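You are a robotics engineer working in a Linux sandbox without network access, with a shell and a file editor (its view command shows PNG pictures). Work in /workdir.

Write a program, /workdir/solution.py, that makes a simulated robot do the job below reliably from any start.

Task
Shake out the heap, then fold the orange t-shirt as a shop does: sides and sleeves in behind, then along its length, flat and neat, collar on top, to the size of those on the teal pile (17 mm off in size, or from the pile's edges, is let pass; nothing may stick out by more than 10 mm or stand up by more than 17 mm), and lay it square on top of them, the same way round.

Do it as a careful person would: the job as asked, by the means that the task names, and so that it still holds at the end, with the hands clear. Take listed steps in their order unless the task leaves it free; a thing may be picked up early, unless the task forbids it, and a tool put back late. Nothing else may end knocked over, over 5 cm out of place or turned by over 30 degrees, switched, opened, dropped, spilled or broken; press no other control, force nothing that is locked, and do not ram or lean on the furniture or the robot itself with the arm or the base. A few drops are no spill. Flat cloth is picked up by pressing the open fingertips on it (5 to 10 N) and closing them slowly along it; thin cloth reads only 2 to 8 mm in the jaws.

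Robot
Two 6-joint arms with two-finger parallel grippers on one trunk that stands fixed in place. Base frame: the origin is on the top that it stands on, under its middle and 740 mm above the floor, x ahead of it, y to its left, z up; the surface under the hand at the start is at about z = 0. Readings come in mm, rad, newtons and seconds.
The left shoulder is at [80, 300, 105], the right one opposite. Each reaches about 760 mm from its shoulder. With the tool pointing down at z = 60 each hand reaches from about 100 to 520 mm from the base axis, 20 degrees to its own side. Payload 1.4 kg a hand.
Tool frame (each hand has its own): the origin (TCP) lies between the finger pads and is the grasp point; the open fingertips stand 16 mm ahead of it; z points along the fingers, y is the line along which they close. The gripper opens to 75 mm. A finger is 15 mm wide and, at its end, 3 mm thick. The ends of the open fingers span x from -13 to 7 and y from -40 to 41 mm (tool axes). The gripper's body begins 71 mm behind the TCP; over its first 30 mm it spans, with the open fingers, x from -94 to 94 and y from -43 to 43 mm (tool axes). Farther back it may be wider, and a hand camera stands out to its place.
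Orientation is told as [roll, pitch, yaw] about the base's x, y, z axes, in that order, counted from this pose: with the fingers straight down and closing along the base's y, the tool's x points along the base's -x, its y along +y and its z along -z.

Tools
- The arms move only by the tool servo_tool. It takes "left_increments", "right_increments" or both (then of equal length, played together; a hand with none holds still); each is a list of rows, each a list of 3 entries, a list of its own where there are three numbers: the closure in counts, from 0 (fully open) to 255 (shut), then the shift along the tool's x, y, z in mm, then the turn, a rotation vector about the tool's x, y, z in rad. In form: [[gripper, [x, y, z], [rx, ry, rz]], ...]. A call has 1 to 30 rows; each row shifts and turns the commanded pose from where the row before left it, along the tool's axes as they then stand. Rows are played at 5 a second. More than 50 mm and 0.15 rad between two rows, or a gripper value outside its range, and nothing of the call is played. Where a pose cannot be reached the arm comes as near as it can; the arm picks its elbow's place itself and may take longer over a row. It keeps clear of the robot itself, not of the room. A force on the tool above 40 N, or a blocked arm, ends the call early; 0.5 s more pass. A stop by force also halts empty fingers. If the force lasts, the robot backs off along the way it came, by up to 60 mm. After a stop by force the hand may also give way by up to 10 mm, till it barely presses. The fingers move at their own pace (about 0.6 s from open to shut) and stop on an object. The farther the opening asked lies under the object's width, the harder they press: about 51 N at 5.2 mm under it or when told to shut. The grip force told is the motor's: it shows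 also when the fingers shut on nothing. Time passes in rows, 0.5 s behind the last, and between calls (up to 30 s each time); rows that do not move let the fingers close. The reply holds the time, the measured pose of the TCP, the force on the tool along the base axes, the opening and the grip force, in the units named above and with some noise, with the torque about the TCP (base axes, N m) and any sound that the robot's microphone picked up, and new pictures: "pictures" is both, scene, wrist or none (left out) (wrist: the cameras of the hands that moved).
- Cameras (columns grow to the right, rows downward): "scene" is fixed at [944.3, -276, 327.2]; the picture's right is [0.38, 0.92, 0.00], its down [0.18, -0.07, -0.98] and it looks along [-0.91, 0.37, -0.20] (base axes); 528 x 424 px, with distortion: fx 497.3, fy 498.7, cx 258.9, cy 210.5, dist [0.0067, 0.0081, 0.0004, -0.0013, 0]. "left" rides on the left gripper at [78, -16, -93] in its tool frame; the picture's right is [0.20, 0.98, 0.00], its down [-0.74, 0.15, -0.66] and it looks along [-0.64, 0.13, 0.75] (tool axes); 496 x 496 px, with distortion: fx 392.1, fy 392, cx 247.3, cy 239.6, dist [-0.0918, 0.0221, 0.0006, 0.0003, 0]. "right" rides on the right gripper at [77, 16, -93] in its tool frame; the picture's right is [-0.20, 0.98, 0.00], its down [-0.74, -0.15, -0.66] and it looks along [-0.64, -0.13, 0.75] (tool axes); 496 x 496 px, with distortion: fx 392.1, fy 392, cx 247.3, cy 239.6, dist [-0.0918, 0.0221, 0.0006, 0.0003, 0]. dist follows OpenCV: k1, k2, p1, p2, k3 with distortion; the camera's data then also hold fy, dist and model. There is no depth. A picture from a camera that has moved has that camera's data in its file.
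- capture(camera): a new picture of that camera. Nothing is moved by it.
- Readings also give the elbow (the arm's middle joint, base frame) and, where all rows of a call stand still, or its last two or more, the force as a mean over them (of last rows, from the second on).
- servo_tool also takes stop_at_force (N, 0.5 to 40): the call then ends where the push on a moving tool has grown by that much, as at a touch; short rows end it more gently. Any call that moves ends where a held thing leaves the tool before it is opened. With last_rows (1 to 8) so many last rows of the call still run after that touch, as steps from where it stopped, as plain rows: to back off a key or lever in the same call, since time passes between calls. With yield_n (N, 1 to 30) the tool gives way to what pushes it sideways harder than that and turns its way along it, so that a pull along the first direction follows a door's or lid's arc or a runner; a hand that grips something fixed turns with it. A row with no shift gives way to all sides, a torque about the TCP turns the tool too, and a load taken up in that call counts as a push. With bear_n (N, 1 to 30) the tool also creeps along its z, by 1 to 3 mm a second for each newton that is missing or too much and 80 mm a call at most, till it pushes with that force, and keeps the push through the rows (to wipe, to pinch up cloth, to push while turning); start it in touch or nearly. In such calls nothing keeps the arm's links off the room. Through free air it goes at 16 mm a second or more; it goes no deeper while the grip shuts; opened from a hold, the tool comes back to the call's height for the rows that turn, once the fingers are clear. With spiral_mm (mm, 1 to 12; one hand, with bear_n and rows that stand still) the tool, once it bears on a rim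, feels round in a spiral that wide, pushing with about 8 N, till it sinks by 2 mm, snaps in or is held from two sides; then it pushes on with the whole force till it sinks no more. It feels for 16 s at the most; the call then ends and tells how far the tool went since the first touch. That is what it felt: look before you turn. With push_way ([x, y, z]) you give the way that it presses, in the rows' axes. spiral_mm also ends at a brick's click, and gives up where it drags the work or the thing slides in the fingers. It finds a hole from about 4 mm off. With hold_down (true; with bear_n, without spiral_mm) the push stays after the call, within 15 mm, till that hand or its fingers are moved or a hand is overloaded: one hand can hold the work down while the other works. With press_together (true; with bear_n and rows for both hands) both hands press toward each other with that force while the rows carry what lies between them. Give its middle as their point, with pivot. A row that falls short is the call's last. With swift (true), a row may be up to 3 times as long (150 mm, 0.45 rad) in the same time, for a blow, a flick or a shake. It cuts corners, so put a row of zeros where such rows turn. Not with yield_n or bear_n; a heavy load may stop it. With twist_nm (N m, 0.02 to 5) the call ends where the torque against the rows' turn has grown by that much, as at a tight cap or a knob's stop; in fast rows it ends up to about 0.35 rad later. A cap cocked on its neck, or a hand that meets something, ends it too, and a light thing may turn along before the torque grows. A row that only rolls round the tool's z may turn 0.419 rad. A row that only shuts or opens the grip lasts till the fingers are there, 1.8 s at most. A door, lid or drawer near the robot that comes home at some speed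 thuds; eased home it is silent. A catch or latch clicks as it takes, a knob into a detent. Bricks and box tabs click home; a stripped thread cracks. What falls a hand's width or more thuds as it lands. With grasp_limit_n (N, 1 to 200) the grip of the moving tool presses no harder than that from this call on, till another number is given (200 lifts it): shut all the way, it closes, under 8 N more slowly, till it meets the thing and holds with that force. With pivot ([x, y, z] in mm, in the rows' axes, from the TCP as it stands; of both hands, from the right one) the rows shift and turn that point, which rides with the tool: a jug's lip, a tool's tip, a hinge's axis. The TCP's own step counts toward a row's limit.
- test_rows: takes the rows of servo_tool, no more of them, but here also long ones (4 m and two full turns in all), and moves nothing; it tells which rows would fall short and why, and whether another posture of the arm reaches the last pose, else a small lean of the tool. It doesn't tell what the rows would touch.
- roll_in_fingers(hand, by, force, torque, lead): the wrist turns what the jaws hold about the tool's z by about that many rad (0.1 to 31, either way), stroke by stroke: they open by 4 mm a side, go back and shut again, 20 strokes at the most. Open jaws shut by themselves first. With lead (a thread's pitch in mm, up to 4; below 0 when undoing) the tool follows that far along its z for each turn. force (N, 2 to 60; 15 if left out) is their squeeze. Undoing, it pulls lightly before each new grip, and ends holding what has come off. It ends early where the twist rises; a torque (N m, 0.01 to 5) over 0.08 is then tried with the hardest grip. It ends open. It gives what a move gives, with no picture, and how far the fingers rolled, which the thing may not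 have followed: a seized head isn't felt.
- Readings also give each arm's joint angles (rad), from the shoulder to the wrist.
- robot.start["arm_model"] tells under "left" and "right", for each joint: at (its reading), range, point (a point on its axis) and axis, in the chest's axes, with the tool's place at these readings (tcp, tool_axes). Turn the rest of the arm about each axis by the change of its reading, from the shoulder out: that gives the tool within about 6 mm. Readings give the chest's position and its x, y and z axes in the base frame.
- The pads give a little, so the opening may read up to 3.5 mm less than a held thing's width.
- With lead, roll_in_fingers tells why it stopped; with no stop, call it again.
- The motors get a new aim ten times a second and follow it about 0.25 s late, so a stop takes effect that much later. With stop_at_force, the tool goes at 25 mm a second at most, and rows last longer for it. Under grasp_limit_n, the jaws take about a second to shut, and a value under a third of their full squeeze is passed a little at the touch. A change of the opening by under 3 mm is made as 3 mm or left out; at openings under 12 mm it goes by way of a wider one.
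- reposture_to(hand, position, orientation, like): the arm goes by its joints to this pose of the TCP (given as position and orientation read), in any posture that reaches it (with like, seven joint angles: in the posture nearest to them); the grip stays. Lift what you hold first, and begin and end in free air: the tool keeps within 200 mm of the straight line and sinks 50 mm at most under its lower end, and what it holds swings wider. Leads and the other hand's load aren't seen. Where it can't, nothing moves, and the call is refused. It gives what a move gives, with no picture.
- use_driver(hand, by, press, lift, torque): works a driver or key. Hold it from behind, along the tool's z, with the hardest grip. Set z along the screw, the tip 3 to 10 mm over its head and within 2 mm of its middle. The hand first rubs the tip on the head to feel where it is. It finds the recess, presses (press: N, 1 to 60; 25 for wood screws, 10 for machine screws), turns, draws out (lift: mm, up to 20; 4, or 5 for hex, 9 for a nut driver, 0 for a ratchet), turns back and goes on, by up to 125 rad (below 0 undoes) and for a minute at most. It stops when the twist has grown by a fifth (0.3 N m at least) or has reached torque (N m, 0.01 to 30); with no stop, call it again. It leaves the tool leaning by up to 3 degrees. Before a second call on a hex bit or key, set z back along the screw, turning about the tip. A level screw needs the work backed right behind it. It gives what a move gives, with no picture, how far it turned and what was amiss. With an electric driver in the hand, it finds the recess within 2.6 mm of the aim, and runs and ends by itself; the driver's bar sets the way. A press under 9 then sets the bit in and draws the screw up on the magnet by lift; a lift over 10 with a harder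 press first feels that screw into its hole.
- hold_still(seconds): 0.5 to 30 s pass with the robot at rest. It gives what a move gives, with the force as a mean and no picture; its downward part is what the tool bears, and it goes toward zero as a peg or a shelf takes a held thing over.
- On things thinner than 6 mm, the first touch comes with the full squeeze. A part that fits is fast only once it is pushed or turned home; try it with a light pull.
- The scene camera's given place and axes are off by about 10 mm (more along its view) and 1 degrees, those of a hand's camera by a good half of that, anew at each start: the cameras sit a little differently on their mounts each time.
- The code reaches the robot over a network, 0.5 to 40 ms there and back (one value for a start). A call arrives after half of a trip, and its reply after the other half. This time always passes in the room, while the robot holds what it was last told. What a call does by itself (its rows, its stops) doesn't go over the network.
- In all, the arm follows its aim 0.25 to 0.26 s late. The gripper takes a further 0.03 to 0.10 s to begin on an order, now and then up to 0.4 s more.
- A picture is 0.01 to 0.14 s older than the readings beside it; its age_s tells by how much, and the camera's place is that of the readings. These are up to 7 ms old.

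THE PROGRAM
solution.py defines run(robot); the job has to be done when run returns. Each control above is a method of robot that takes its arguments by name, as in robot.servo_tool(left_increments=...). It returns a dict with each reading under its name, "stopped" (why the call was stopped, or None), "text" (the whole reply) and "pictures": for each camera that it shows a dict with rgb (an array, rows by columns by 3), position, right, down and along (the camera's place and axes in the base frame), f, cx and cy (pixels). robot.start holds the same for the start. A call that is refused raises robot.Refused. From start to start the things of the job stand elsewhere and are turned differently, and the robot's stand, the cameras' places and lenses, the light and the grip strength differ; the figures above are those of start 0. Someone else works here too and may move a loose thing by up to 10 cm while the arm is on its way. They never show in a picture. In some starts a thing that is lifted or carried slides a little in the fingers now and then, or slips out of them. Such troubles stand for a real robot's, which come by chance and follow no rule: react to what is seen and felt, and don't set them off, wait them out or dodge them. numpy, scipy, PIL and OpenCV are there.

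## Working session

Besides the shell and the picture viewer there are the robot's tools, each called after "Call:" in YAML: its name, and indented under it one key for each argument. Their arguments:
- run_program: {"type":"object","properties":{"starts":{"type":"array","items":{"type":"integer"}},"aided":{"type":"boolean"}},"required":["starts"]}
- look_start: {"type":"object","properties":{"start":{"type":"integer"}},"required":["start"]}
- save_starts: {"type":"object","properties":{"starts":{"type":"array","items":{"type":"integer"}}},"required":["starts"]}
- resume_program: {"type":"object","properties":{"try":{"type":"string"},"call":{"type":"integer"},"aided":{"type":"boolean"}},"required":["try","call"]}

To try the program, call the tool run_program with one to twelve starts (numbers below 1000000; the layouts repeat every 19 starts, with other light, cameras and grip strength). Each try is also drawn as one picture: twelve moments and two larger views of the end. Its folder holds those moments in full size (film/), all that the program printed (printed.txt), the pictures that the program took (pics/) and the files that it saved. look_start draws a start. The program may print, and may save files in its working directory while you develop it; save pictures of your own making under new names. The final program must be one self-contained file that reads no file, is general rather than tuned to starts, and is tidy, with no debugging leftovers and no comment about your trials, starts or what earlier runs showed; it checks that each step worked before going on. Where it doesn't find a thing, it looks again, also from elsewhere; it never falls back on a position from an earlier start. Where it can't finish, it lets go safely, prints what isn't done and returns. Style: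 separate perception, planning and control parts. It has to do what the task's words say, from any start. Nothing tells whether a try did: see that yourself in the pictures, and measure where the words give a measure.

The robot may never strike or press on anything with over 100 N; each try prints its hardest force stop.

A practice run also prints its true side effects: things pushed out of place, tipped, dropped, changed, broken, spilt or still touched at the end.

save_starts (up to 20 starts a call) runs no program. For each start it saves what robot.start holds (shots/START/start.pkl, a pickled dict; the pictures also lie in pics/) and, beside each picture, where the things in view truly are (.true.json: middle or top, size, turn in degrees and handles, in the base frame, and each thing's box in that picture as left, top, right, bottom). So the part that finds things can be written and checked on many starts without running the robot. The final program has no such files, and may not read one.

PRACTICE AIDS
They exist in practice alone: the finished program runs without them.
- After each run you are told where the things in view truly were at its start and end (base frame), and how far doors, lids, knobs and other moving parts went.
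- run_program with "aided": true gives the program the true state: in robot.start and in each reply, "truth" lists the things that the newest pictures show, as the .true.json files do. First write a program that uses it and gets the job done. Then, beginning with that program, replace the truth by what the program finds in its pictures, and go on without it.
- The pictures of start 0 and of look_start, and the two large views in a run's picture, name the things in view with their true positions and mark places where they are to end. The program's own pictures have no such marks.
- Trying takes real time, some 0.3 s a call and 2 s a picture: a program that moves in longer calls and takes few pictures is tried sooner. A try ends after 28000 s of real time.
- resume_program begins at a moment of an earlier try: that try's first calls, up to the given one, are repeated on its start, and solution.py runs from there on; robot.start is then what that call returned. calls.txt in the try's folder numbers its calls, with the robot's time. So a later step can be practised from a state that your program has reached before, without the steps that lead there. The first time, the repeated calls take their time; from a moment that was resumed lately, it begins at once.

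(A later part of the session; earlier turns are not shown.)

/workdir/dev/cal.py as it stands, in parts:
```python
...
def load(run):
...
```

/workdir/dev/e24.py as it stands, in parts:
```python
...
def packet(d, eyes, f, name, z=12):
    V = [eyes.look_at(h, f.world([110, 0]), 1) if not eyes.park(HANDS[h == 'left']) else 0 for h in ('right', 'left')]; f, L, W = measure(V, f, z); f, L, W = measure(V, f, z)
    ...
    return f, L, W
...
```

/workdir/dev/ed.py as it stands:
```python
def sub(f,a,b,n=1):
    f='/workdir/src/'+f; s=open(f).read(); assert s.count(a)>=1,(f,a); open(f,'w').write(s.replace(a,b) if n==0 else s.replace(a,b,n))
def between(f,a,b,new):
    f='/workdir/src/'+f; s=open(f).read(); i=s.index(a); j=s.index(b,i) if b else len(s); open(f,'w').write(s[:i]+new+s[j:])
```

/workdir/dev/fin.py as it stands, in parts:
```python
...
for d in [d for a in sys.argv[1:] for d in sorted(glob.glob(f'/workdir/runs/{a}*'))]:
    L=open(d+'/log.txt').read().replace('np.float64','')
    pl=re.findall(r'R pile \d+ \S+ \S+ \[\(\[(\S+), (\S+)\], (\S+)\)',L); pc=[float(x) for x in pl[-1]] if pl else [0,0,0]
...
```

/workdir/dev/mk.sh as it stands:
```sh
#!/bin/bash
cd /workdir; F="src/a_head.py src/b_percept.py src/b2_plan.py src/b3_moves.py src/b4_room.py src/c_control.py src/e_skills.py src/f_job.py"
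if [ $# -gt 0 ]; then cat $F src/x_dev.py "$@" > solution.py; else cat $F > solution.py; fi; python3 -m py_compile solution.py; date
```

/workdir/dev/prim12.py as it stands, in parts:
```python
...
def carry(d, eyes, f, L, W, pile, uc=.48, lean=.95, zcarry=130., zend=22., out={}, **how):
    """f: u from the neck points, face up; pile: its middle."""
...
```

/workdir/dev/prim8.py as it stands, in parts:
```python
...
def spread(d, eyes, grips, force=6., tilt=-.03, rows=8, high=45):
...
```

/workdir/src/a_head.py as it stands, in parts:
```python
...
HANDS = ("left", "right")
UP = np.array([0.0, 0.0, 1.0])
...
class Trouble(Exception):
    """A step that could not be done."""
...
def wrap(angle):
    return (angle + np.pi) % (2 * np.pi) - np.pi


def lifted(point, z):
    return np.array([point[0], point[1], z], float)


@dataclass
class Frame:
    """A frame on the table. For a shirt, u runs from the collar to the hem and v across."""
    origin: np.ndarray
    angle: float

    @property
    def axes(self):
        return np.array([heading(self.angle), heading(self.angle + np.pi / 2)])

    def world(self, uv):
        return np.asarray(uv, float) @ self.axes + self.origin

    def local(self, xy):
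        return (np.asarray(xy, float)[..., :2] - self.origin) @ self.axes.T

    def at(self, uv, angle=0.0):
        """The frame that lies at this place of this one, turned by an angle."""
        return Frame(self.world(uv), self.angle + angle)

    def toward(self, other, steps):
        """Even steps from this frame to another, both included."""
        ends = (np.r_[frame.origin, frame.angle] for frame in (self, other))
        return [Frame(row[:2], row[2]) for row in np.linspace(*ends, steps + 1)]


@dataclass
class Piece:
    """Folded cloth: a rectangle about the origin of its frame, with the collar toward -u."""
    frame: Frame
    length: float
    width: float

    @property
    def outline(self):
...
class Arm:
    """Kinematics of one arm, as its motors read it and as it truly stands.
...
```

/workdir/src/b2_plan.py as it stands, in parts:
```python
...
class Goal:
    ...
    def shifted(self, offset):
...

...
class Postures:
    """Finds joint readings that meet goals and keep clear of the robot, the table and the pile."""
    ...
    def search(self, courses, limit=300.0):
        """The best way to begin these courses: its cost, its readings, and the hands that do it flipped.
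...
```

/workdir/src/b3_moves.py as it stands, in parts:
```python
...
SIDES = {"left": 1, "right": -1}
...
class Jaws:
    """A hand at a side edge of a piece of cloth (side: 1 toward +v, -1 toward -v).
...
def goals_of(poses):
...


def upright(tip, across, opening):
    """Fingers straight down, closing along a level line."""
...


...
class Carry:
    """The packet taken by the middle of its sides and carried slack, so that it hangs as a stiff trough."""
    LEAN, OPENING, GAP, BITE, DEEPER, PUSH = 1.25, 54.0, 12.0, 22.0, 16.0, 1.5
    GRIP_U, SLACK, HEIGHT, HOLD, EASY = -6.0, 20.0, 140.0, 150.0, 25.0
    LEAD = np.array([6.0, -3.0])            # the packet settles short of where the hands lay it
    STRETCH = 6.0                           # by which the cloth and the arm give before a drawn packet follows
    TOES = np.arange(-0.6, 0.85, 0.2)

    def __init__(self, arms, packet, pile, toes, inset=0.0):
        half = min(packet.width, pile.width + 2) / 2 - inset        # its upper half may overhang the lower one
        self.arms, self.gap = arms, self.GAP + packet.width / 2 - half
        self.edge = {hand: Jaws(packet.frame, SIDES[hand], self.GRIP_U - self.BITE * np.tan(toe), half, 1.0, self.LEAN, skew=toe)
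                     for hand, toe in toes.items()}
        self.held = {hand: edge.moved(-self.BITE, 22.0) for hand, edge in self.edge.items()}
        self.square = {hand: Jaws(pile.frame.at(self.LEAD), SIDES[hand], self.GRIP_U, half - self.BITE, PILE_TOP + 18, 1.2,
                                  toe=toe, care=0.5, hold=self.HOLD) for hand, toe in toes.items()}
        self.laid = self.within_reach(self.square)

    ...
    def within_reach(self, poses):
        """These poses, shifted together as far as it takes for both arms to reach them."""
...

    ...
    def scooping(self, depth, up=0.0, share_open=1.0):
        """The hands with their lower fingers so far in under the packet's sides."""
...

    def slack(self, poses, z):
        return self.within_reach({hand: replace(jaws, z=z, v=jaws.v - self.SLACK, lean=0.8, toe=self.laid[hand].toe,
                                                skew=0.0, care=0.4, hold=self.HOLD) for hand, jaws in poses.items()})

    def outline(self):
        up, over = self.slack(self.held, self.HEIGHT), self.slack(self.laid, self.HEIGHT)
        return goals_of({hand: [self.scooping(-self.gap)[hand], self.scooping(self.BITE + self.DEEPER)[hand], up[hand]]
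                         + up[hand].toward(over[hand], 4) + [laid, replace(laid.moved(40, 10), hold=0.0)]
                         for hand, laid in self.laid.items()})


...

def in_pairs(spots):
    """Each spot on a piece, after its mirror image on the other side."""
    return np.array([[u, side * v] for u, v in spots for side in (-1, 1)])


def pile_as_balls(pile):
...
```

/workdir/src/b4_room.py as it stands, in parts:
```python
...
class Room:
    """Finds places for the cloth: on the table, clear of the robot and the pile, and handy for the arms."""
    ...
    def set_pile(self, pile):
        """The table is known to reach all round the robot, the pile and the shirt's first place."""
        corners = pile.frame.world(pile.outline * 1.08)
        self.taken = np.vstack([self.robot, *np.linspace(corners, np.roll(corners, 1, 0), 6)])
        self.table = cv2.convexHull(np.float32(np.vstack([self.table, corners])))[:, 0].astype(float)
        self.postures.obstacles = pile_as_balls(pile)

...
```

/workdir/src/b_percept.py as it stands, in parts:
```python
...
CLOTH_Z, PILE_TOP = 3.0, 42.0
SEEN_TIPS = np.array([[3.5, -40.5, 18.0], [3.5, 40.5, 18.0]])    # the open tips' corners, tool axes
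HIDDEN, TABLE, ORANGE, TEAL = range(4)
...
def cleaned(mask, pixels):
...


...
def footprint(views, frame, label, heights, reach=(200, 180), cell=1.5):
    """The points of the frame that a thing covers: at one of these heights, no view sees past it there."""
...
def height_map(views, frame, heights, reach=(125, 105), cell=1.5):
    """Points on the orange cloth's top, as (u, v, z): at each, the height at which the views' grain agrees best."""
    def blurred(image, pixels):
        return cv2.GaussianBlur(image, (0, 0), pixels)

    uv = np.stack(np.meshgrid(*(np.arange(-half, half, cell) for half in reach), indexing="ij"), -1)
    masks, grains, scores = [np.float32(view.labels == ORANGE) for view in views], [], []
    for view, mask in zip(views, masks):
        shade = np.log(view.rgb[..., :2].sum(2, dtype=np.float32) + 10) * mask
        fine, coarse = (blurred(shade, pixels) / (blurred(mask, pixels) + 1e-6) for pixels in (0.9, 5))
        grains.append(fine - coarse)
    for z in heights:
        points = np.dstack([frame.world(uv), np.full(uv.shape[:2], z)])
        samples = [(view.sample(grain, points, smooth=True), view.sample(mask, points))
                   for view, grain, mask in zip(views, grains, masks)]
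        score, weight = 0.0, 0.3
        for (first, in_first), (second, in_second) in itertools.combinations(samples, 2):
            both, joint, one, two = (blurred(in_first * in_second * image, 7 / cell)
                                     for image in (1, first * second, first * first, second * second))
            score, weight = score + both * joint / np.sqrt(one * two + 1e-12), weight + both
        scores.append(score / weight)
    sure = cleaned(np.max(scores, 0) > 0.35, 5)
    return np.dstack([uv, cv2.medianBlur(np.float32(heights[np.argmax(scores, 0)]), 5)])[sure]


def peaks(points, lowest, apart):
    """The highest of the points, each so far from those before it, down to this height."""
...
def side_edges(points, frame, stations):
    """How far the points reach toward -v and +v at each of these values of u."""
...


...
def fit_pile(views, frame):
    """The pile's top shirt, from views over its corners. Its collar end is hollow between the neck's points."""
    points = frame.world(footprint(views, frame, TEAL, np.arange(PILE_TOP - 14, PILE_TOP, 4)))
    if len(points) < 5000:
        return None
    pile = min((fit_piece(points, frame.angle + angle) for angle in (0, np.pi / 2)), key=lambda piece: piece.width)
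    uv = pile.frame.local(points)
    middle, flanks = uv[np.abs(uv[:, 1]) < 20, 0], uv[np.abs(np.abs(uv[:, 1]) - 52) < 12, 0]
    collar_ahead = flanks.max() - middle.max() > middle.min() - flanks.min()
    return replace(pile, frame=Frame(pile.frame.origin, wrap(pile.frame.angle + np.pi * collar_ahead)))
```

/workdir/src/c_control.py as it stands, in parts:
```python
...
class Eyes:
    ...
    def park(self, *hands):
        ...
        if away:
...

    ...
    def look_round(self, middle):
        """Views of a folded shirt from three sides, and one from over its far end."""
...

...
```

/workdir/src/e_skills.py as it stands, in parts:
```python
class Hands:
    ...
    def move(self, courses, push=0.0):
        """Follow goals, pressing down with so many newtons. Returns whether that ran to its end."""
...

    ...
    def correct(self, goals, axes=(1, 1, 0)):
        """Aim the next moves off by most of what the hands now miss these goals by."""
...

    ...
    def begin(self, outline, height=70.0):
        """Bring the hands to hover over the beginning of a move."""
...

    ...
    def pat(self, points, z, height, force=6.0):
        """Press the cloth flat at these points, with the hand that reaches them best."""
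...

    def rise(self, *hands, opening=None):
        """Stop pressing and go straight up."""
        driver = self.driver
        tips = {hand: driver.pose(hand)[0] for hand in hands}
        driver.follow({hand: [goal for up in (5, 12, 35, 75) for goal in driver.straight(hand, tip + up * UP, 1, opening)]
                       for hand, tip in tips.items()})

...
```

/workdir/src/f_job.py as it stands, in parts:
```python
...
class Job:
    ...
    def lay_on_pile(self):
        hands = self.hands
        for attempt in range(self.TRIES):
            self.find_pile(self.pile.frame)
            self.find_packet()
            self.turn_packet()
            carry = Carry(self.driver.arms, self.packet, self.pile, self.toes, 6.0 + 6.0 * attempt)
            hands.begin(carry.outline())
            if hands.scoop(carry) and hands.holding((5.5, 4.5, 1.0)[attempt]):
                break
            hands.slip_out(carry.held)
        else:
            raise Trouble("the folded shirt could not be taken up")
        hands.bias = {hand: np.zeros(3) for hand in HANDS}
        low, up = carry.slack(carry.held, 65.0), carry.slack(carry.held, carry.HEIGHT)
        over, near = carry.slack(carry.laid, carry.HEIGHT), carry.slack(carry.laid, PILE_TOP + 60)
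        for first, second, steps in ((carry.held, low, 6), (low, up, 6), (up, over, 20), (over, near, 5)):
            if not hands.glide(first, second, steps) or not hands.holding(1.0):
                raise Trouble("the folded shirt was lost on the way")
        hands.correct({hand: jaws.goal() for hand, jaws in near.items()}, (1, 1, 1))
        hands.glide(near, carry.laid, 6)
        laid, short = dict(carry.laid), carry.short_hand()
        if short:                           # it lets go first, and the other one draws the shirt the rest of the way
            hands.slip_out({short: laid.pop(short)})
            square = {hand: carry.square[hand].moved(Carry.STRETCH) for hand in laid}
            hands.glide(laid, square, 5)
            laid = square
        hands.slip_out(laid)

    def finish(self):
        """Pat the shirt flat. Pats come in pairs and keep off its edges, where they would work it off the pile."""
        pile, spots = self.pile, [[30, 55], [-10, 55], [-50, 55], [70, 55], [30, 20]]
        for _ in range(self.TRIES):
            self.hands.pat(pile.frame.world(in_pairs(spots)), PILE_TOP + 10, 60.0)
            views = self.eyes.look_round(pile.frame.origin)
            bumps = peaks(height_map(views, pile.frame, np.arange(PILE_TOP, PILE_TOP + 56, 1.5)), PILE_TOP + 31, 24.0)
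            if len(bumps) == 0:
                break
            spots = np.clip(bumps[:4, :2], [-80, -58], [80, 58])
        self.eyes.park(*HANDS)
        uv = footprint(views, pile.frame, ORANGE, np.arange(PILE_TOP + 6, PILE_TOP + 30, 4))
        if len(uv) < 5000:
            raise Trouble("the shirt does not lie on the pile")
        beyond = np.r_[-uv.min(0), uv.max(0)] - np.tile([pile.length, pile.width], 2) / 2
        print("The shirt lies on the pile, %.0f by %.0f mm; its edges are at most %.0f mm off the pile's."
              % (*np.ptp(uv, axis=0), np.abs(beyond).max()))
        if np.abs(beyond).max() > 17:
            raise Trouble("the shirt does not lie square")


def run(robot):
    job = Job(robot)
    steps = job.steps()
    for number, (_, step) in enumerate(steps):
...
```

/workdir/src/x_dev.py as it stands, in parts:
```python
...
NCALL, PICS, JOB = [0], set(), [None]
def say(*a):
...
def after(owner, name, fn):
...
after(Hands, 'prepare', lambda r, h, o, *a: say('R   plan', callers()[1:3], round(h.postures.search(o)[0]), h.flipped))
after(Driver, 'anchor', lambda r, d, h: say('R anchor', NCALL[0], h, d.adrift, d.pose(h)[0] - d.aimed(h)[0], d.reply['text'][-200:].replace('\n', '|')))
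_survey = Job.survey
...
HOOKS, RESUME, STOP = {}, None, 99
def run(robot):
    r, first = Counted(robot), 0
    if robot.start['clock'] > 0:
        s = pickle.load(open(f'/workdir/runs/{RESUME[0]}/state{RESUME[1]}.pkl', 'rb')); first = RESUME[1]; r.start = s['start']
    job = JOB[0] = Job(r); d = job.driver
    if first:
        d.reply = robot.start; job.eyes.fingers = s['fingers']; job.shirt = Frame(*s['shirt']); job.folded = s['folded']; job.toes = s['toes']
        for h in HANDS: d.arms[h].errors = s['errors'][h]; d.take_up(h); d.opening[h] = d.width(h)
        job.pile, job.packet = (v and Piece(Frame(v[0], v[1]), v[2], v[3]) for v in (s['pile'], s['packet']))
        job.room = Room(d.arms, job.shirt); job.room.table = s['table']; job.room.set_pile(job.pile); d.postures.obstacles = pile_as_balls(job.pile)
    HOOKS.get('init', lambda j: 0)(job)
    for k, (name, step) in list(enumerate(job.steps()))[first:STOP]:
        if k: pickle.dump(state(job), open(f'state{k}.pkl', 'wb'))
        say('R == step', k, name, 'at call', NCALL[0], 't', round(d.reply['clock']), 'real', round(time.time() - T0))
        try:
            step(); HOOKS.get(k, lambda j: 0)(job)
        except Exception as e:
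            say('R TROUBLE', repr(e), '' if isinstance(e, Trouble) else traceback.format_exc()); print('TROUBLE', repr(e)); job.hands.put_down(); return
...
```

```bash
cd /workdir; cat > /tmp/e.py <<'E'
exec(open('/workdir/dev/ed.py').read())
# height map: drop specks
sub('b_percept.py','''    sure = cleaned(np.max(scores, 0) > 0.35, 5)
    return np.dstack([uv, cv2.medianBlur(np.float32(heights[np.argmax(scores, 0)]), 5)])[sure]
''','''    top = cv2.medianBlur(np.float32(heights[np.argmax(scores, 0)]), 5) * (np.max(scores, 0) > 0.35)
    top = cv2.morphologyEx(top, cv2.MORPH_OPEN, np.ones((11, 11), np.uint8))
    return np.dstack([uv, top])[top > 0]
''')
sub('b_percept.py','''    return replace(pile, frame=Frame(pile.frame.origin, wrap(pile.frame.angle + np.pi * collar_ahead)))
''','''    frame = Frame(pile.frame.origin, wrap(pile.frame.angle + np.pi * collar_ahead))
    return Piece(frame.at([1.5, 0]), pile.length + PILE_RIM[0], pile.width + PILE_RIM[1])
''')
sub('b_percept.py','''SEEN_TIPS =''','''PILE_RIM = 14.0, 11.0       # what the rounded edges add to the length and width of the pile's top
SEEN_TIPS =''')
sub('b4_room.py','pile.outline * 1.08','pile.outline * 1.02')
sub('b3_moves.py','min(packet.width, pile.width + 2)','min(packet.width, pile.width - 9)')
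sub('b3_moves.py','-6.0, 20.0, 140.0, 150.0, 25.0','-6.0, 20.0, 170.0, 150.0, 25.0')
sub('b3_moves.py','''    LEAD = np.array([6.0, -3.0])            # the packet settles short of where the hands lay it
    STRETCH = 6.0  ''','''    LEAD = np.array([8.0, -3.0])            # the packet settles short of where the hands lay it
    AHEAD = 34.0                            # its drooping end touches first, so it is laid away from that end
    STRETCH = 3.0  ''')
sub('b3_moves.py','''        self.edge = {hand: Jaws(packet.frame, SIDES[hand], self.GRIP_U - self.BITE * np.tan(toe), half, 1.0, self.LEAN, skew=toe)
                     for hand, toe in toes.items()}
''','''        self.edge = {hand: Jaws(packet.frame, SIDES[hand], self.GRIP_U - (self.BITE - self.GIVE) * np.tan(toe), half, 1.0,
                                self.LEAN, skew=toe) for hand, toe in toes.items()}
''')
sub('b3_moves.py','''    LEAN, OPENING, GAP, BITE, DEEPER, PUSH = 1.25, 54.0, 12.0, 22.0, 16.0, 1.5''','''    LEAN, OPENING, GAP, BITE, GIVE, DEEPER, PUSH = 1.25, 54.0, 12.0, 22.0, 7.0, 16.0, 1.5''')
between('b3_moves.py','    def slack(self, poses, z):','        return goals_of({hand: [self.scooping(-self.gap)','''    def slack(self, poses, z, ahead=0.0):
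        return self.within_reach({hand: replace(jaws, u=jaws.u + ahead, v=jaws.v - self.SLACK, z=z, lean=0.8, skew=0.0,
                                                toe=self.laid[hand].toe, care=0.4, hold=self.HOLD)
                                  for hand, jaws in poses.items()})

    def outline(self):
        up, over = self.slack(self.held, self.HEIGHT), self.slack(self.laid, self.HEIGHT, self.AHEAD)
''')
sub('f_job.py','carry.slack(carry.laid, carry.HEIGHT), carry.slack(carry.laid, PILE_TOP + 60)','carry.slack(carry.laid, carry.HEIGHT, carry.AHEAD), carry.slack(carry.laid, PILE_TOP + 60, 2.0)')
sub('f_job.py','(over, near, 5)','(over, near, 7)')
sub('b3_moves.py','''def in_pairs(spots):''','''@dataclass
class Nudge:
    """An edge that overhangs the pile pushed in, with the open fingers standing side by side along it.

    The frame lies where that edge belongs, with its u pointing away from the pile.
    """
    frame: Frame
    overhang: float
    OPENING, HALF_FINGER, GAP, GIVE, Z = 60.0, 8.0, 14.0, 3.0, PILE_TOP + 3

    @classmethod
    def needed(cls, pile, points, let_pass):
        """Nudges for the sides and the folded end of a shirt that covers these points."""
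        nudges = []
        for angle, depth, span in ((np.pi / 2, pile.width, pile.length), (-np.pi / 2, pile.width, pile.length),
                                   (0.0, pile.length, pile.width)):
            stations = np.linspace(-0.4, 0.4, 17) * span
            back, front = side_edges(points, pile.frame.at([0, 0], angle - np.pi / 2), stations).T
            edge = np.clip(np.median(front - back), depth - 6, depth + 8) / 2 if angle else depth / 2
            if front.max() - depth / 2 > let_pass and front.max() - edge > 3:
                along = np.average(stations, weights=np.maximum(front - edge, 0) ** 2)
                along = np.clip(along, -span / 2 + 55, span / 2 - 55)
                nudges.append(cls(pile.frame.at([0, 0], angle).at([edge, -along]), front.max() - edge))
        return nudges

    def goal(self, out):
        """The fingers' sides so far outside the edge's place."""
        return upright(lifted(self.frame.world([out + self.HALF_FINGER, 0]), self.Z), self.frame.axes[1], self.OPENING)

    def outline(self):
        return [self.goal(self.overhang + self.GAP), self.goal(-self.GIVE)]


def in_pairs(spots):''')
sub('e_skills.py','''    def rise(self, *hands''','''    def nudge(self, nudge):
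        """Push an edge in, and draw back from it before rising."""
        cost, hand = min((self.postures.search({hand: nudge.outline()})[0], hand) for hand in HANDS)
        if cost > 40:
            return
        self.begin({hand: nudge.outline()})
        outside, near = nudge.overhang + nudge.GAP, nudge.overhang + 3
        if self.move({hand: [nudge.goal(outside).shifted(z * UP) for z in (45, 25, 10, 0)] + [nudge.goal(near)] * 2}):
            self.correct({hand: nudge.goal(near)}, (1, 1, 1))
            self.move({hand: [nudge.goal(out) for out in (*np.linspace(near, -nudge.GIVE, 6), -nudge.GIVE)]})
            self.move({hand: [nudge.goal(out) for out in (4, 12, 20)]})
        self.rise(hand)

    def rise(self, *hands''')
between('f_job.py','    def finish(self):','def run(robot)','''    def finish(self):
        """Pat the shirt flat and square its edges. Pats come in pairs and keep off the edges, which they would spread."""
        pile, spots, nudges = self.pile, [[30, 55], [-10, 55], [-50, 55], [70, 55], [30, 20]], []
        for _ in range(self.TRIES + 1):
            for nudge in nudges:
                self.hands.nudge(nudge)
            self.hands.pat(pile.frame.world(in_pairs(spots)), PILE_TOP + 10, 60.0)
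            views = self.eyes.look_round(pile.frame.origin)
            uv = footprint(views, pile.frame, ORANGE, np.arange(PILE_TOP + 6, PILE_TOP + 30, 4))
            if len(uv) < 5000:
                raise Trouble("the shirt does not lie on the pile")
            bumps = peaks(height_map(views, pile.frame, np.arange(PILE_TOP, PILE_TOP + 56, 1.5)), PILE_TOP + 32, 24.0)
            spots, nudges = np.clip(bumps[:4, :2], [-80, -58], [80, 58]), Nudge.needed(pile, pile.frame.world(uv), 6.0)
            if not len(spots) and not nudges:
                break
        self.eyes.park(*HANDS)
        beyond = np.r_[-uv.min(0), uv.max(0)] - np.tile([pile.length, pile.width], 2) / 2
        print("The shirt lies on the pile, %.0f by %.0f mm; its edges are at most %.0f mm off the pile's."
              % (*np.ptp(uv, axis=0), np.abs(beyond).max()))
        if np.abs(beyond).max() > 17:
            raise Trouble("the shirt does not lie square")


''')
sub('b3_moves.py','''    return np.array([[u, side * v] for u, v in spots for side in (-1, 1)])''','''    return np.reshape([[u, side * v] for u, v in spots for side in (-1, 1)], (-1, 2))''')
sub('x_dev.py',"        job.room = Room(d.arms, job.shirt); job.room.table","        if job.pile.length < 222: job.pile = Piece(job.pile.frame.at([1.5, 0]), job.pile.length + 14, job.pile.width + 11)\n        job.room = Room(d.arms, job.shirt); job.room.table")
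sub('x_dev.py',"after(Driver, 'anchor'","after(Hands, 'nudge', lambda r, h, n: say('R   nudge', NCALL[0], JOB[0].pile.frame.local(n.frame.origin).round(), round(n.overhang), [round(h.postures.search({k: n.outline()})[0]) if np.isfinite(h.postures.search({k: n.outline()})[0]) else None for k in HANDS]))\nafter(Driver, 'anchor'")
E
python3 /tmp/e.py; cat > dev/e36.py <<'E'

RESUME = ('049_start22', 7)
PICS |= {'nudge'}
E
dev/mk.sh dev/e36.py; grep -n "== step 7" runs/049_start22/log.txt; tail -3 runs/049_start22/calls.txt; sed -n 185,196p runs/049_start22/calls.txt | cut -c1-150
cat > dev/q21.py <<'E'
import sys,glob,pickle,re,numpy as np,cv2
src=''.join(open('/workdir/src/'+f).read() for f in 'a_head.py b_percept.py b2_plan.py b3_moves.py b4_room.py'.split())
exec(src)
class V(View):
    def __init__(s,t): s.rgb,s.labels,s.lens,s.distortion,s.cam=t
    def camera(s,e=None): return s.cam
for d in sorted(glob.glob('/workdir/runs/049_*')):
    s=pickle.load(open(d+'/state7.pkl','rb')); p=s['pile']; pile=Piece(Frame(*p[:2]).at([1.5,0]),p[2]+14,p[3]+11)
    st=s['start']; arms={h:Arm(st['arm_model'][h],np.array(st['chest position'])) for h in HANDS}
    for h in HANDS: arms[h].errors=s['errors'][h]
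    P=Postures(arms); P.obstacles=pile_as_balls(pile)
    uv=footprint([V(x) for x in pickle.load(open(d+'/final.pkl','rb'))],pile.frame,ORANGE,np.arange(48,72,4))
    print(d[-7:],round(pile.length),round(pile.width),(np.r_[-uv.min(0), uv.max(0)] - np.tile([pile.length, pile.width], 2) / 2).round()[[0,2,1,3]],[(pile.frame.local(n.frame.origin).round().tolist(),round(n.overhang)) for n in Nudge.needed(pile,pile.frame.world(uv),6)])
    print('     ',[[round(min(999,P.search({h:Nudge(pile.frame.at([0,0],a).at([e,0]),10).outline()})[0])) for h in HANDS] for a,e in((np.pi/2,94),(-np.pi/2,94),(0,114),(np.pi,114))])
E
python3 dev/q21.py
```

```text
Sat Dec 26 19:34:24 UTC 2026
266:R == step 7 flattening it square on the pile at call 192 t 531 real 1609
233 631.4 s servo_tool
234 632.1 s servo_tool
235 635.1 s servo_tool
185 526.1 s servo_tool
186 526.8 s servo_tool
187 528.0 s servo_tool
188 528.7 s servo_tool
189 530.0 s servo_tool
190 530.7 s servo_tool
191 533.4 s servo_tool
192 534.1 s reposture_to
193 536.0 s servo_tool
194 542.6 s servo_tool
195 549.1 s servo_tool
196 555.6 s servo_tool
_start1 233 188 [ 2. -6.  2.  2.] []
      [[0, 999], [0, 14], [1, 999], [0, 296]]
start22 227 187 [ 1. -3.  9. -8.] [([-29.0, -91.0], 11)]
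      [[2, 2], [1, 0], [0, 9], [0, 0]]
start23 231 188 [ 2. -5.  0.  8.] [([-61.0, 94.0], 8)]
      [[1, 999], [0, 60], [0, 999], [0, 999]]
start31 229 188 [ 3.  7. -4. 11.] [([-40.0, 91.0], 14), ([114.0, 39.0], 7)]
      [[4, 999], [0, 999], [5, 999], [0, 999]]
start35 228 193 [ 6. -7.  3. -3.] []
      [[0, 0], [1, 0], [0, 9], [0, 0]]
start37 228 188 [ 7. -8. 12. -6.] [([-45.0, -91.0], 15)]
      [[13, 13], [1, 0], [0, 10], [7, 5]]
start43 230 190 [ 9. -9. -3.  7.] [([-60.0, 92.0], 10)]
      [[0, 999], [0, 18], [1, 999], [5, 186]]
start48 229 185 [  5. -16.   6.  -7.] [([-53.0, -90.0], 9)]
      [[0, 999], [0, 17], [0, 165], [0, 873]]
start49 229 191 [ 0. -5. -1.  2.] []
      [[0, 999], [0, 58], [2, 999], [1, 130]]
start56 230 190 [  4.  -3.  13. -12.] [([-52.0, -92.0], 16)]
      [[15, 14], [1, 0], [0, 10], [7, 4]]
_start7 229 188 [  1. -16.   8.  -4.] [([-28.0, -94.0], 8)]
      [[1, 999], [0, 75], [1, 999], [0, 999]]
_start8 228 188 [ 9. -8. -1.  2.] []
      [[2, 999], [0, 74], [3, 999], [0, 999]]
```

Call:
resume_program:
  try: "049_start22"
  call: 190
  aided: true

```text
start 22: the program ran to its end; ended at 656 s after 62 calls; force stops 0; side effects: none; picture: runs/050_start22/film.png
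truly, at the start (base frame, mm): orange t-shirt middle [399.0, -358.0, 2.0], its own corners (two of the hem, then the upper outer ends) [[443.0, -76.0, 2.0], [680.0, -310.0, 2.0], [498.0, -617.0, 3.0], [138.0, -262.0, 3.0]], the middle of its top edge [256.0, -502.0, 2.0], 100% lying open; folded teal t-shirt middle [250.0, 57.0, 31.0], turned 132.0 degrees; folded teal t-shirt middle [243.0, 50.0, 10.0], turned 130.0 degrees
truly, at the end (base frame, mm): orange t-shirt middle [263.0, 56.0, 55.0], its own corners (two of the hem, then the upper outer ends) [[251.0, -37.0, 47.0], [171.0, 60.0, 48.0], [263.0, -12.0, 60.0], [262.0, 84.0, 47.0]], the middle of its top edge [179.0, -21.0, 43.0], 27% lying open; folded teal t-shirt middle [250.0, 57.0, 31.0], turned 132.0 degrees; folded teal t-shirt middle [243.0, 50.0, 10.0], turned 130.0 degrees
The shirt lies on the pile, 224 by 184 mm; its edges are at most 8 mm off the pile's.
```

```bash
cd /workdir; cat runs/050_start22/log.txt | sed 's/np.float64//g' | grep -vE "look_from|travel" | cut -c1-230; ls runs/050_start22 runs/050_start22/pics | head -80
```

```text
R == step 7 flattening it square on the pile at call 0 t 531 real 1332
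  [6] pat<finish<run               t=556.9 real=1425 l aim[259.1  90.3 112. ] off[ 2.8  0.  -0.3] z[   2   -2 -100] F[-0.2  0.8 -0.6] e=1.60 w=20.2 
R FINAL box u -113.0 110.5 v -102.0 82.5 rect [ -1. -11.] [184. 222.] -0.9 sides [(-99, 82), (-100, 79), (-102, 81), (-100, 81), (-94, 78), (-88, 72)] ends [(-108, 104), (-99, 107), (-98, 109)]
R   final own [[-62, -68, 47], [-55, 57, 50], [-35, -59, 60], [28, 13, 47]] corners [[111, 72], [-94, 81], [-97, -97], [97, -91]] neck [-104.   -9.] top 76.0 open 0.26
R   height 15 14537 [52.5 64.5 73.5 91.5 91.5] [[-71, -42, 92], [-62, -20, 92], [-34, -57, 75]] true [76.0]
R   plan ['nudge', 'finish'] 0 []
  [17] move<nudge<finish            t=572.0 real=1446 r aim[305.2 -48.8  45. ] off[1.9 5.9 0. ] z[   0    2 -100] F[0.  0.5 0.2] e=1.56 w=59.7 
  [18] move<nudge<finish            t=574.0 real=1457 r aim[291.7 -40.   45. ] off[ 2.5  5.3 -4.6] z[  -1    1 -100] F[ 1.3 -0.2 -0.1] e=1.59 w=59.7 
  [19] move<nudge<finish            t=575.1 real=1464 r aim[307.4 -56.8  45. ] off[-0.5  8.1 -4.1] z[  -1    1 -100] F[-0.5 -0.2  1.3] e=1.58 w=59.7 
  [20] follow<rise<nudge            t=576.5 real=1466 r aim[306.8 -48.8 115.7] off[ 1.5  6.2 -8.8] z[   2    6 -100] F[0.7 0.1 0.5] e=1.41 w=59.7 
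R   nudge 20 [-31. -90.] 12 [1, 0]
  [25] pat<finish<run               t=596.7 real=1538 l aim[256.6  13.2 112. ] off[ 2.6 -0.9 -3.6] z[   1   -3 -100] F[-0.7  0.9 -1.1] e=1.31 w=19.7 
R FINAL box u -114.5 110.5 v -100.5 84.0 rect [-2. -8.] [185. 224.] -0.8 sides [(-96, 84), (-97, 81), (-100, 82), (-97, 82), (-94, 78), (-90, 72)] ends [(-110, 104), (-101, 109), (-98, 109)]
R   final own [[-63, -67, 47], [-55, 58, 48], [-36, -58, 60], [28, 13, 47]] corners [[111, 72], [-95, 83], [-98, -96], [97, -91]] neck [-105.   -6.] top 75.0 open 0.27
R   height 34 13074 [52.  66.  72.  73.5 73.5] [[-22, -45, 74], [-5, -27, 74], [19, -82, 74]] true [75.0]
R   plan ['nudge', 'finish'] 0 []
  [36] move<nudge<finish            t=611.9 real=1561 r aim[304.6 -47.3  45. ] off[2.  5.9 0.4] z[   0    2 -100] F[0.4 0.  0.4] e=1.56 w=59.7 
  [37] move<nudge<finish            t=613.9 real=1573 r aim[292.1 -39.5  44.7] off[ 1.8  5.  -4.8] z[  -1    1 -100] F[1.2 0.  0.2] e=1.58 w=59.4 
  [38] move<nudge<finish            t=615.0 real=1580 r aim[307.8 -56.3  44.7] off[-1.6  7.1 -5.3] z[  -1    1 -100] F[-0.7  0.4 -0.5] e=1.58 w=59.7 
  [39] follow<rise<nudge            t=616.3 real=1583 r aim[306.2 -49.3 114.3] off[ 1.2  5.4 -7.3] z[   2    6 -100] F[-0.5  0.  -0.5] e=1.41 w=59.7 
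R   nudge 39 [-31. -90.] 10 [1, 0]
R FINAL box u -114.5 110.5 v -99.0 85.5 rect [-2. -7.] [185. 224.] -0.8 sides [(-94, 84), (-96, 81), (-97, 82), (-94, 84), (-93, 78), (-88, 70)] ends [(-108, 104), (-101, 107), (-98, 109)]
R   final own [[-63, -67, 47], [-55, 58, 48], [-37, -57, 60], [28, 13, 47]] corners [[111, 72], [-95, 83], [-97, -95], [96, -90]] neck [-105.   -6.] top 76.0 open 0.27
R   height 48 11841 [52.5 66.  73.5 75.  75. ] [[20, -94, 75], [38, -78, 75], [-28, -45, 74]] true [76.0]
  [52] pat<finish<run               t=641.7 real=1637 l aim[318.6  39.1 112. ] off[ 4.7 -0.  -1.8] z[   2   -3 -100] F[-0.8  1.7 -0.8] e=1.18 w=20.2 
R FINAL box u -113.0 110.5 v -99.0 85.5 rect [-3. -9.] [183. 224.] -1.7 sides [(-96, 85), (-97, 82), (-99, 82), (-99, 82), (-94, 78), (-90, 72)] ends [(-108, 104), (-101, 109), (-98, 110)]
R   final own [[-63, -67, 47], [-55, 58, 48], [-37, -57, 60], [28, 13, 47]] corners [[111, 72], [-89, 89], [-97, -95], [97, -91]] neck [-105.   -6.] top 76.0 open 0.27
R   height 61 12908 [51.  64.5 70.5 88.5 88.5] [[-119, -18, 88], [-22, -74, 70], [-4, -57, 70]] true [76.0]
runs/050_start22:
calls.txt
film
film.png
final.pkl
h015.pkl
h015.png
h034.pkl
h034.png
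h048.pkl
h048.png
h061.pkl
h061.png
log.txt
pics
printed.txt
solution.py
state7.pkl
v015_final.png
v034_final.png
v048_final.png
v061_final.png

runs/050_start22/pics:
226_right.json
226_right.png
236_right.json
236_right.png
238_right.json
238_right.png
240_right.json
240_right.png
242_right.json
242_right.png
244_right.json
244_right.png
244_scene.json
244_scene.png
245_right.json
245_right.png
245_scene.json
245_scene.png
246_right.json
246_right.png
246_scene.json
246_scene.png
247_right.json
247_right.png
247_scene.json
247_scene.png
255_right.json
255_right.png
257_right.json
257_right.png
259_right.json
259_right.png
262_right.json
262_right.png
264_right.json
264_right.png
264_scene.json
264_scene.png
265_right.json
265_right.png
265_scene.json
265_scene.png
266_right.json
266_right.png
266_scene.json
266_scene.png
267_right.json
267_right.png
267_scene.json
267_scene.png
270_right.json
270_right.png
272_right.json
272_right.png
274_right.json
274_right.png
```

```bash
cd /workdir; cat dev/sheet.py; cd runs/050_start22/pics; python3 /workdir/dev/sheet.py 4 480 244_right.png 245_right.png 246_right.png 247_right.png 244_scene.png 245_scene.png 246_scene.png 247_scene.png
```

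```text
import sys,glob,os
from PIL import Image,ImageDraw
def sheet(files,out='/workdir/tmp.png',cols=4,w=400):
    ims=[Image.open(f).convert('RGB') for f in files]
    ims=[i.resize((w,int(i.height*w/i.width)),Image.LANCZOS) for i in ims]
    h=max(i.height for i in ims);rows=(len(ims)+cols-1)//cols
    W=Image.new('RGB',(w*min(cols,len(ims)),h*rows))
    for k,(i,f) in enumerate(zip(ims,files)):
        ImageDraw.Draw(i).text((3,3),os.path.basename(f)[:-4],fill=(255,255,0))
        W.paste(i,((k%cols)*w,(k//cols)*h))
    W.save(out)
if __name__=='__main__':
    sheet(sys.argv[3:],cols=int(sys.argv[1]),w=int(sys.argv[2]))
```

View /workdir/tmp.png

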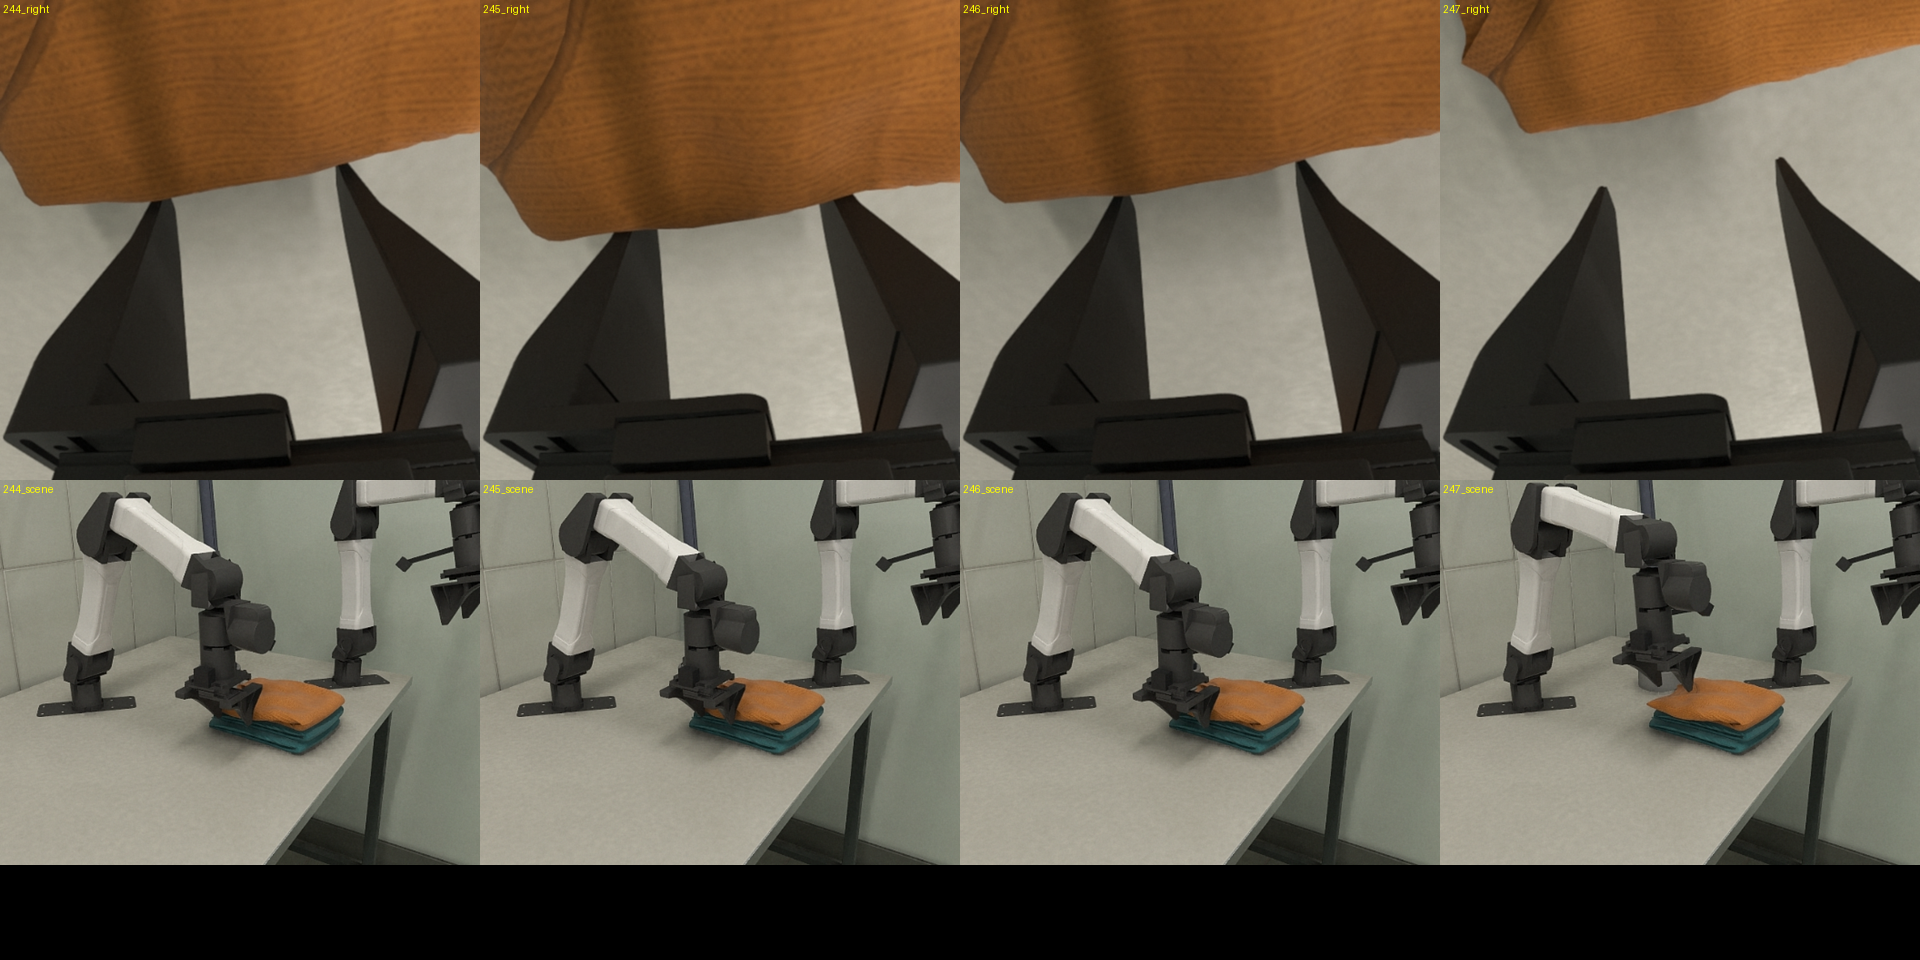

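```bash
cd /workdir; python3 - <<'E'
exec(open('/workdir/dev/ed.py').read())
sub('b3_moves.py','60.0, 8.0, 14.0, 3.0, PILE_TOP + 3','60.0, 3.0, 18.0, 7.0, PILE_TOP + 7')
sub('e_skills.py','nudge.overhang + nudge.GAP, nudge.overhang + 3','nudge.overhang + nudge.GAP, nudge.overhang + 7')
sub('e_skills.py','for out in (4, 12, 20)','for out in (2, 12, 24)')
E
dev/mk.sh dev/e36.py
```

```text
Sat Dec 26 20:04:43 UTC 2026
```

Call:
resume_program:
  try: "049_start22"
  call: 190
  aided: true

```text
start 22: the program ran to its end; ended at 668 s after 61 calls; force stops 0; side effects: none; picture: runs/051_start22/film.png
truly, at the start (base frame, mm): orange t-shirt middle [399.0, -358.0, 2.0], its own corners (two of the hem, then the upper outer ends) [[443.0, -76.0, 2.0], [680.0, -310.0, 2.0], [498.0, -617.0, 3.0], [138.0, -262.0, 3.0]], the middle of its top edge [256.0, -502.0, 2.0], 100% lying open; folded teal t-shirt middle [250.0, 57.0, 31.0], turned 132.0 degrees; folded teal t-shirt middle [243.0, 50.0, 10.0], turned 130.0 degrees
truly, at the end (base frame, mm): orange t-shirt middle [263.0, 56.0, 55.0], its own corners (two of the hem, then the upper outer ends) [[248.0, -35.0, 48.0], [171.0, 61.0, 48.0], [262.0, -11.0, 60.0], [261.0, 85.0, 47.0]], the middle of its top edge [177.0, -19.0, 43.0], 27% lying open; folded teal t-shirt middle [250.0, 57.0, 31.0], turned 132.0 degrees; folded teal t-shirt middle [243.0, 50.0, 10.0], turned 130.0 degrees
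The shirt lies on the pile, 225 by 186 mm; its edges are at most 6 mm off the pile's.
```

```bash
cd /workdir; cat runs/051_start22/log.txt | sed 's/np.float64//g' | grep -vE "look_from|travel" | cut -c1-230; ls runs/051_start22 runs/051_start22/pics | grep scene.png; cd runs/051_start22;  python3 /workdir/dev/sheet.py 4 400 v*final.png h*.png
```

```text
R == step 7 flattening it square on the pile at call 0 t 531 real 1
  [6] pat<finish<run               t=557.0 real=65 l aim[259.1  90.3 112. ] off[ 3.9 -0.4 -0.5] z[   1   -2 -100] F[-0.7  0.3 -1. ] e=1.60 w=20.2 
R FINAL box u -113.0 110.5 v -102.0 82.5 rect [ -1. -10.] [185. 222.] -0.8 sides [(-99, 82), (-100, 81), (-102, 81), (-102, 82), (-94, 78), (-90, 72)] ends [(-108, 104), (-99, 109), (-96, 110)]
R   final own [[-62, -68, 47], [-54, 57, 50], [-35, -59, 59], [28, 13, 47]] corners [[111, 72], [-95, 82], [-96, -97], [97, -91]] neck [-103.   -8.] top 76.0 open 0.26
R   height 15 14385 [52.5 64.5 72.  90.  90. ] [[-71, -42, 90], [-62, -20, 90], [-119, -18, 88]] true [76.0]
R   plan ['nudge', 'finish'] 0 []
  [17] move<nudge<finish            t=572.1 real=81 r aim[306.8 -45.9  49. ] off[1.9 6.6 0.9] z[   0    2 -100] F[ 0.1  0.6 -0.3] e=1.53 w=59.7 
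  [18] move<nudge<finish            t=574.1 real=90 r aim[288.3 -32.1  48.4] off[ 1.1  4.4 -4.7] z[  -1    1 -100] F[0.5 0.7 0.6] e=1.57 w=59.4 
  [19] move<nudge<finish            t=575.2 real=96 r aim[309.4 -54.7  48.4] off[-1.7  5.1 -4.9] z[  -1    0 -100] F[ 0.2  1.  -0.4] e=1.56 w=59.7 
  [20] follow<rise<nudge            t=576.6 real=98 r aim[307.7 -49.7 118.3] off[ 1.3  5.5 -9.5] z[   3    7 -100] F[-2.1 -0.3 -0.6] e=1.41 w=59.7 
R   nudge 20 [-28. -91.] 11 [1, 0]
  [24] pat<finish<run               t=592.0 real=140 l aim[204.8 -12.6 112. ] off[ 3.  -2.8 -1.7] z[   1   -2 -100] F[-0.5  0.2 -1.1] e=1.30 w=19.7 
R FINAL box u -114.5 110.5 v -97.5 84.0 rect [-2. -7.] [182. 224.] -0.8 sides [(-93, 84), (-96, 81), (-97, 82), (-93, 82), (-91, 79), (-88, 72)] ends [(-107, 104), (-101, 109), (-98, 109)]
R   final own [[-63, -65, 48], [-54, 57, 48], [-37, -57, 62], [28, 13, 47]] corners [[111, 72], [-94, 84], [-98, -93], [96, -92]] neck [-105.   -5.] top 77.0 open 0.26
R   height 33 14887 [52.5 66.  75.  78.  78. ] [[-20, -57, 78], [-4, -39, 78], [2, -66, 78]] true [77.0]
  [38] pat<finish<run               t=625.6 real=216 l aim[305.5  26.8 112. ] off[ 2.6 -1.5 -2.7] z[   3   -3 -100] F[-1.1  0.7 -0.7] e=1.20 w=20.2 
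R FINAL box u -114.5 110.5 v -99.0 87.0 rect [-2. -6.] [186. 224.] -0.8 sides [(-93, 85), (-96, 82), (-99, 84), (-97, 85), (-91, 78), (-88, 72)] ends [(-105, 104), (-99, 109), (-98, 109)]
R   final own [[-64, -64, 48], [-54, 59, 48], [-38, -57, 60], [27, 14, 47]] corners [[111, 72], [-95, 84], [-98, -93], [96, -91]] neck [-104.   -4.] top 76.0 open 0.26
R   height 47 13306 [54.  66.  73.5 88.5 88.5] [[-68, -36, 88], [-12, -54, 76], [4, -36, 76]] true [76.0]
  [51] pat<finish<run               t=654.1 real=278 l aim[278.4  31.6 112. ] off[ 2.7 -1.9 -3.4] z[   2   -3 -100] F[-0.4  0.8 -1. ] e=1.32 w=20.2 
R FINAL box u -114.5 110.5 v -99.0 87.0 rect [-2. -6.] [187. 223.] -1.6 sides [(-93, 87), (-96, 84), (-99, 84), (-97, 87), (-93, 79), (-88, 72)] ends [(-107, 104), (-101, 109), (-98, 110)]
R   final own [[-64, -64, 48], [-54, 59, 48], [-37, -56, 60], [28, 15, 47]] corners [[111, 72], [-93, 86], [-99, -93], [97, -91]] neck [-105.   -4.] top 75.0 open 0.27
R   height 60 13985 [52.5 66.  72.  75.  75. ] [[-18, -58, 75], [1, -44, 75], [-22, -34, 74]] true [75.0]
245_scene.png
246_scene.png
247_scene.png
248_scene.png
```

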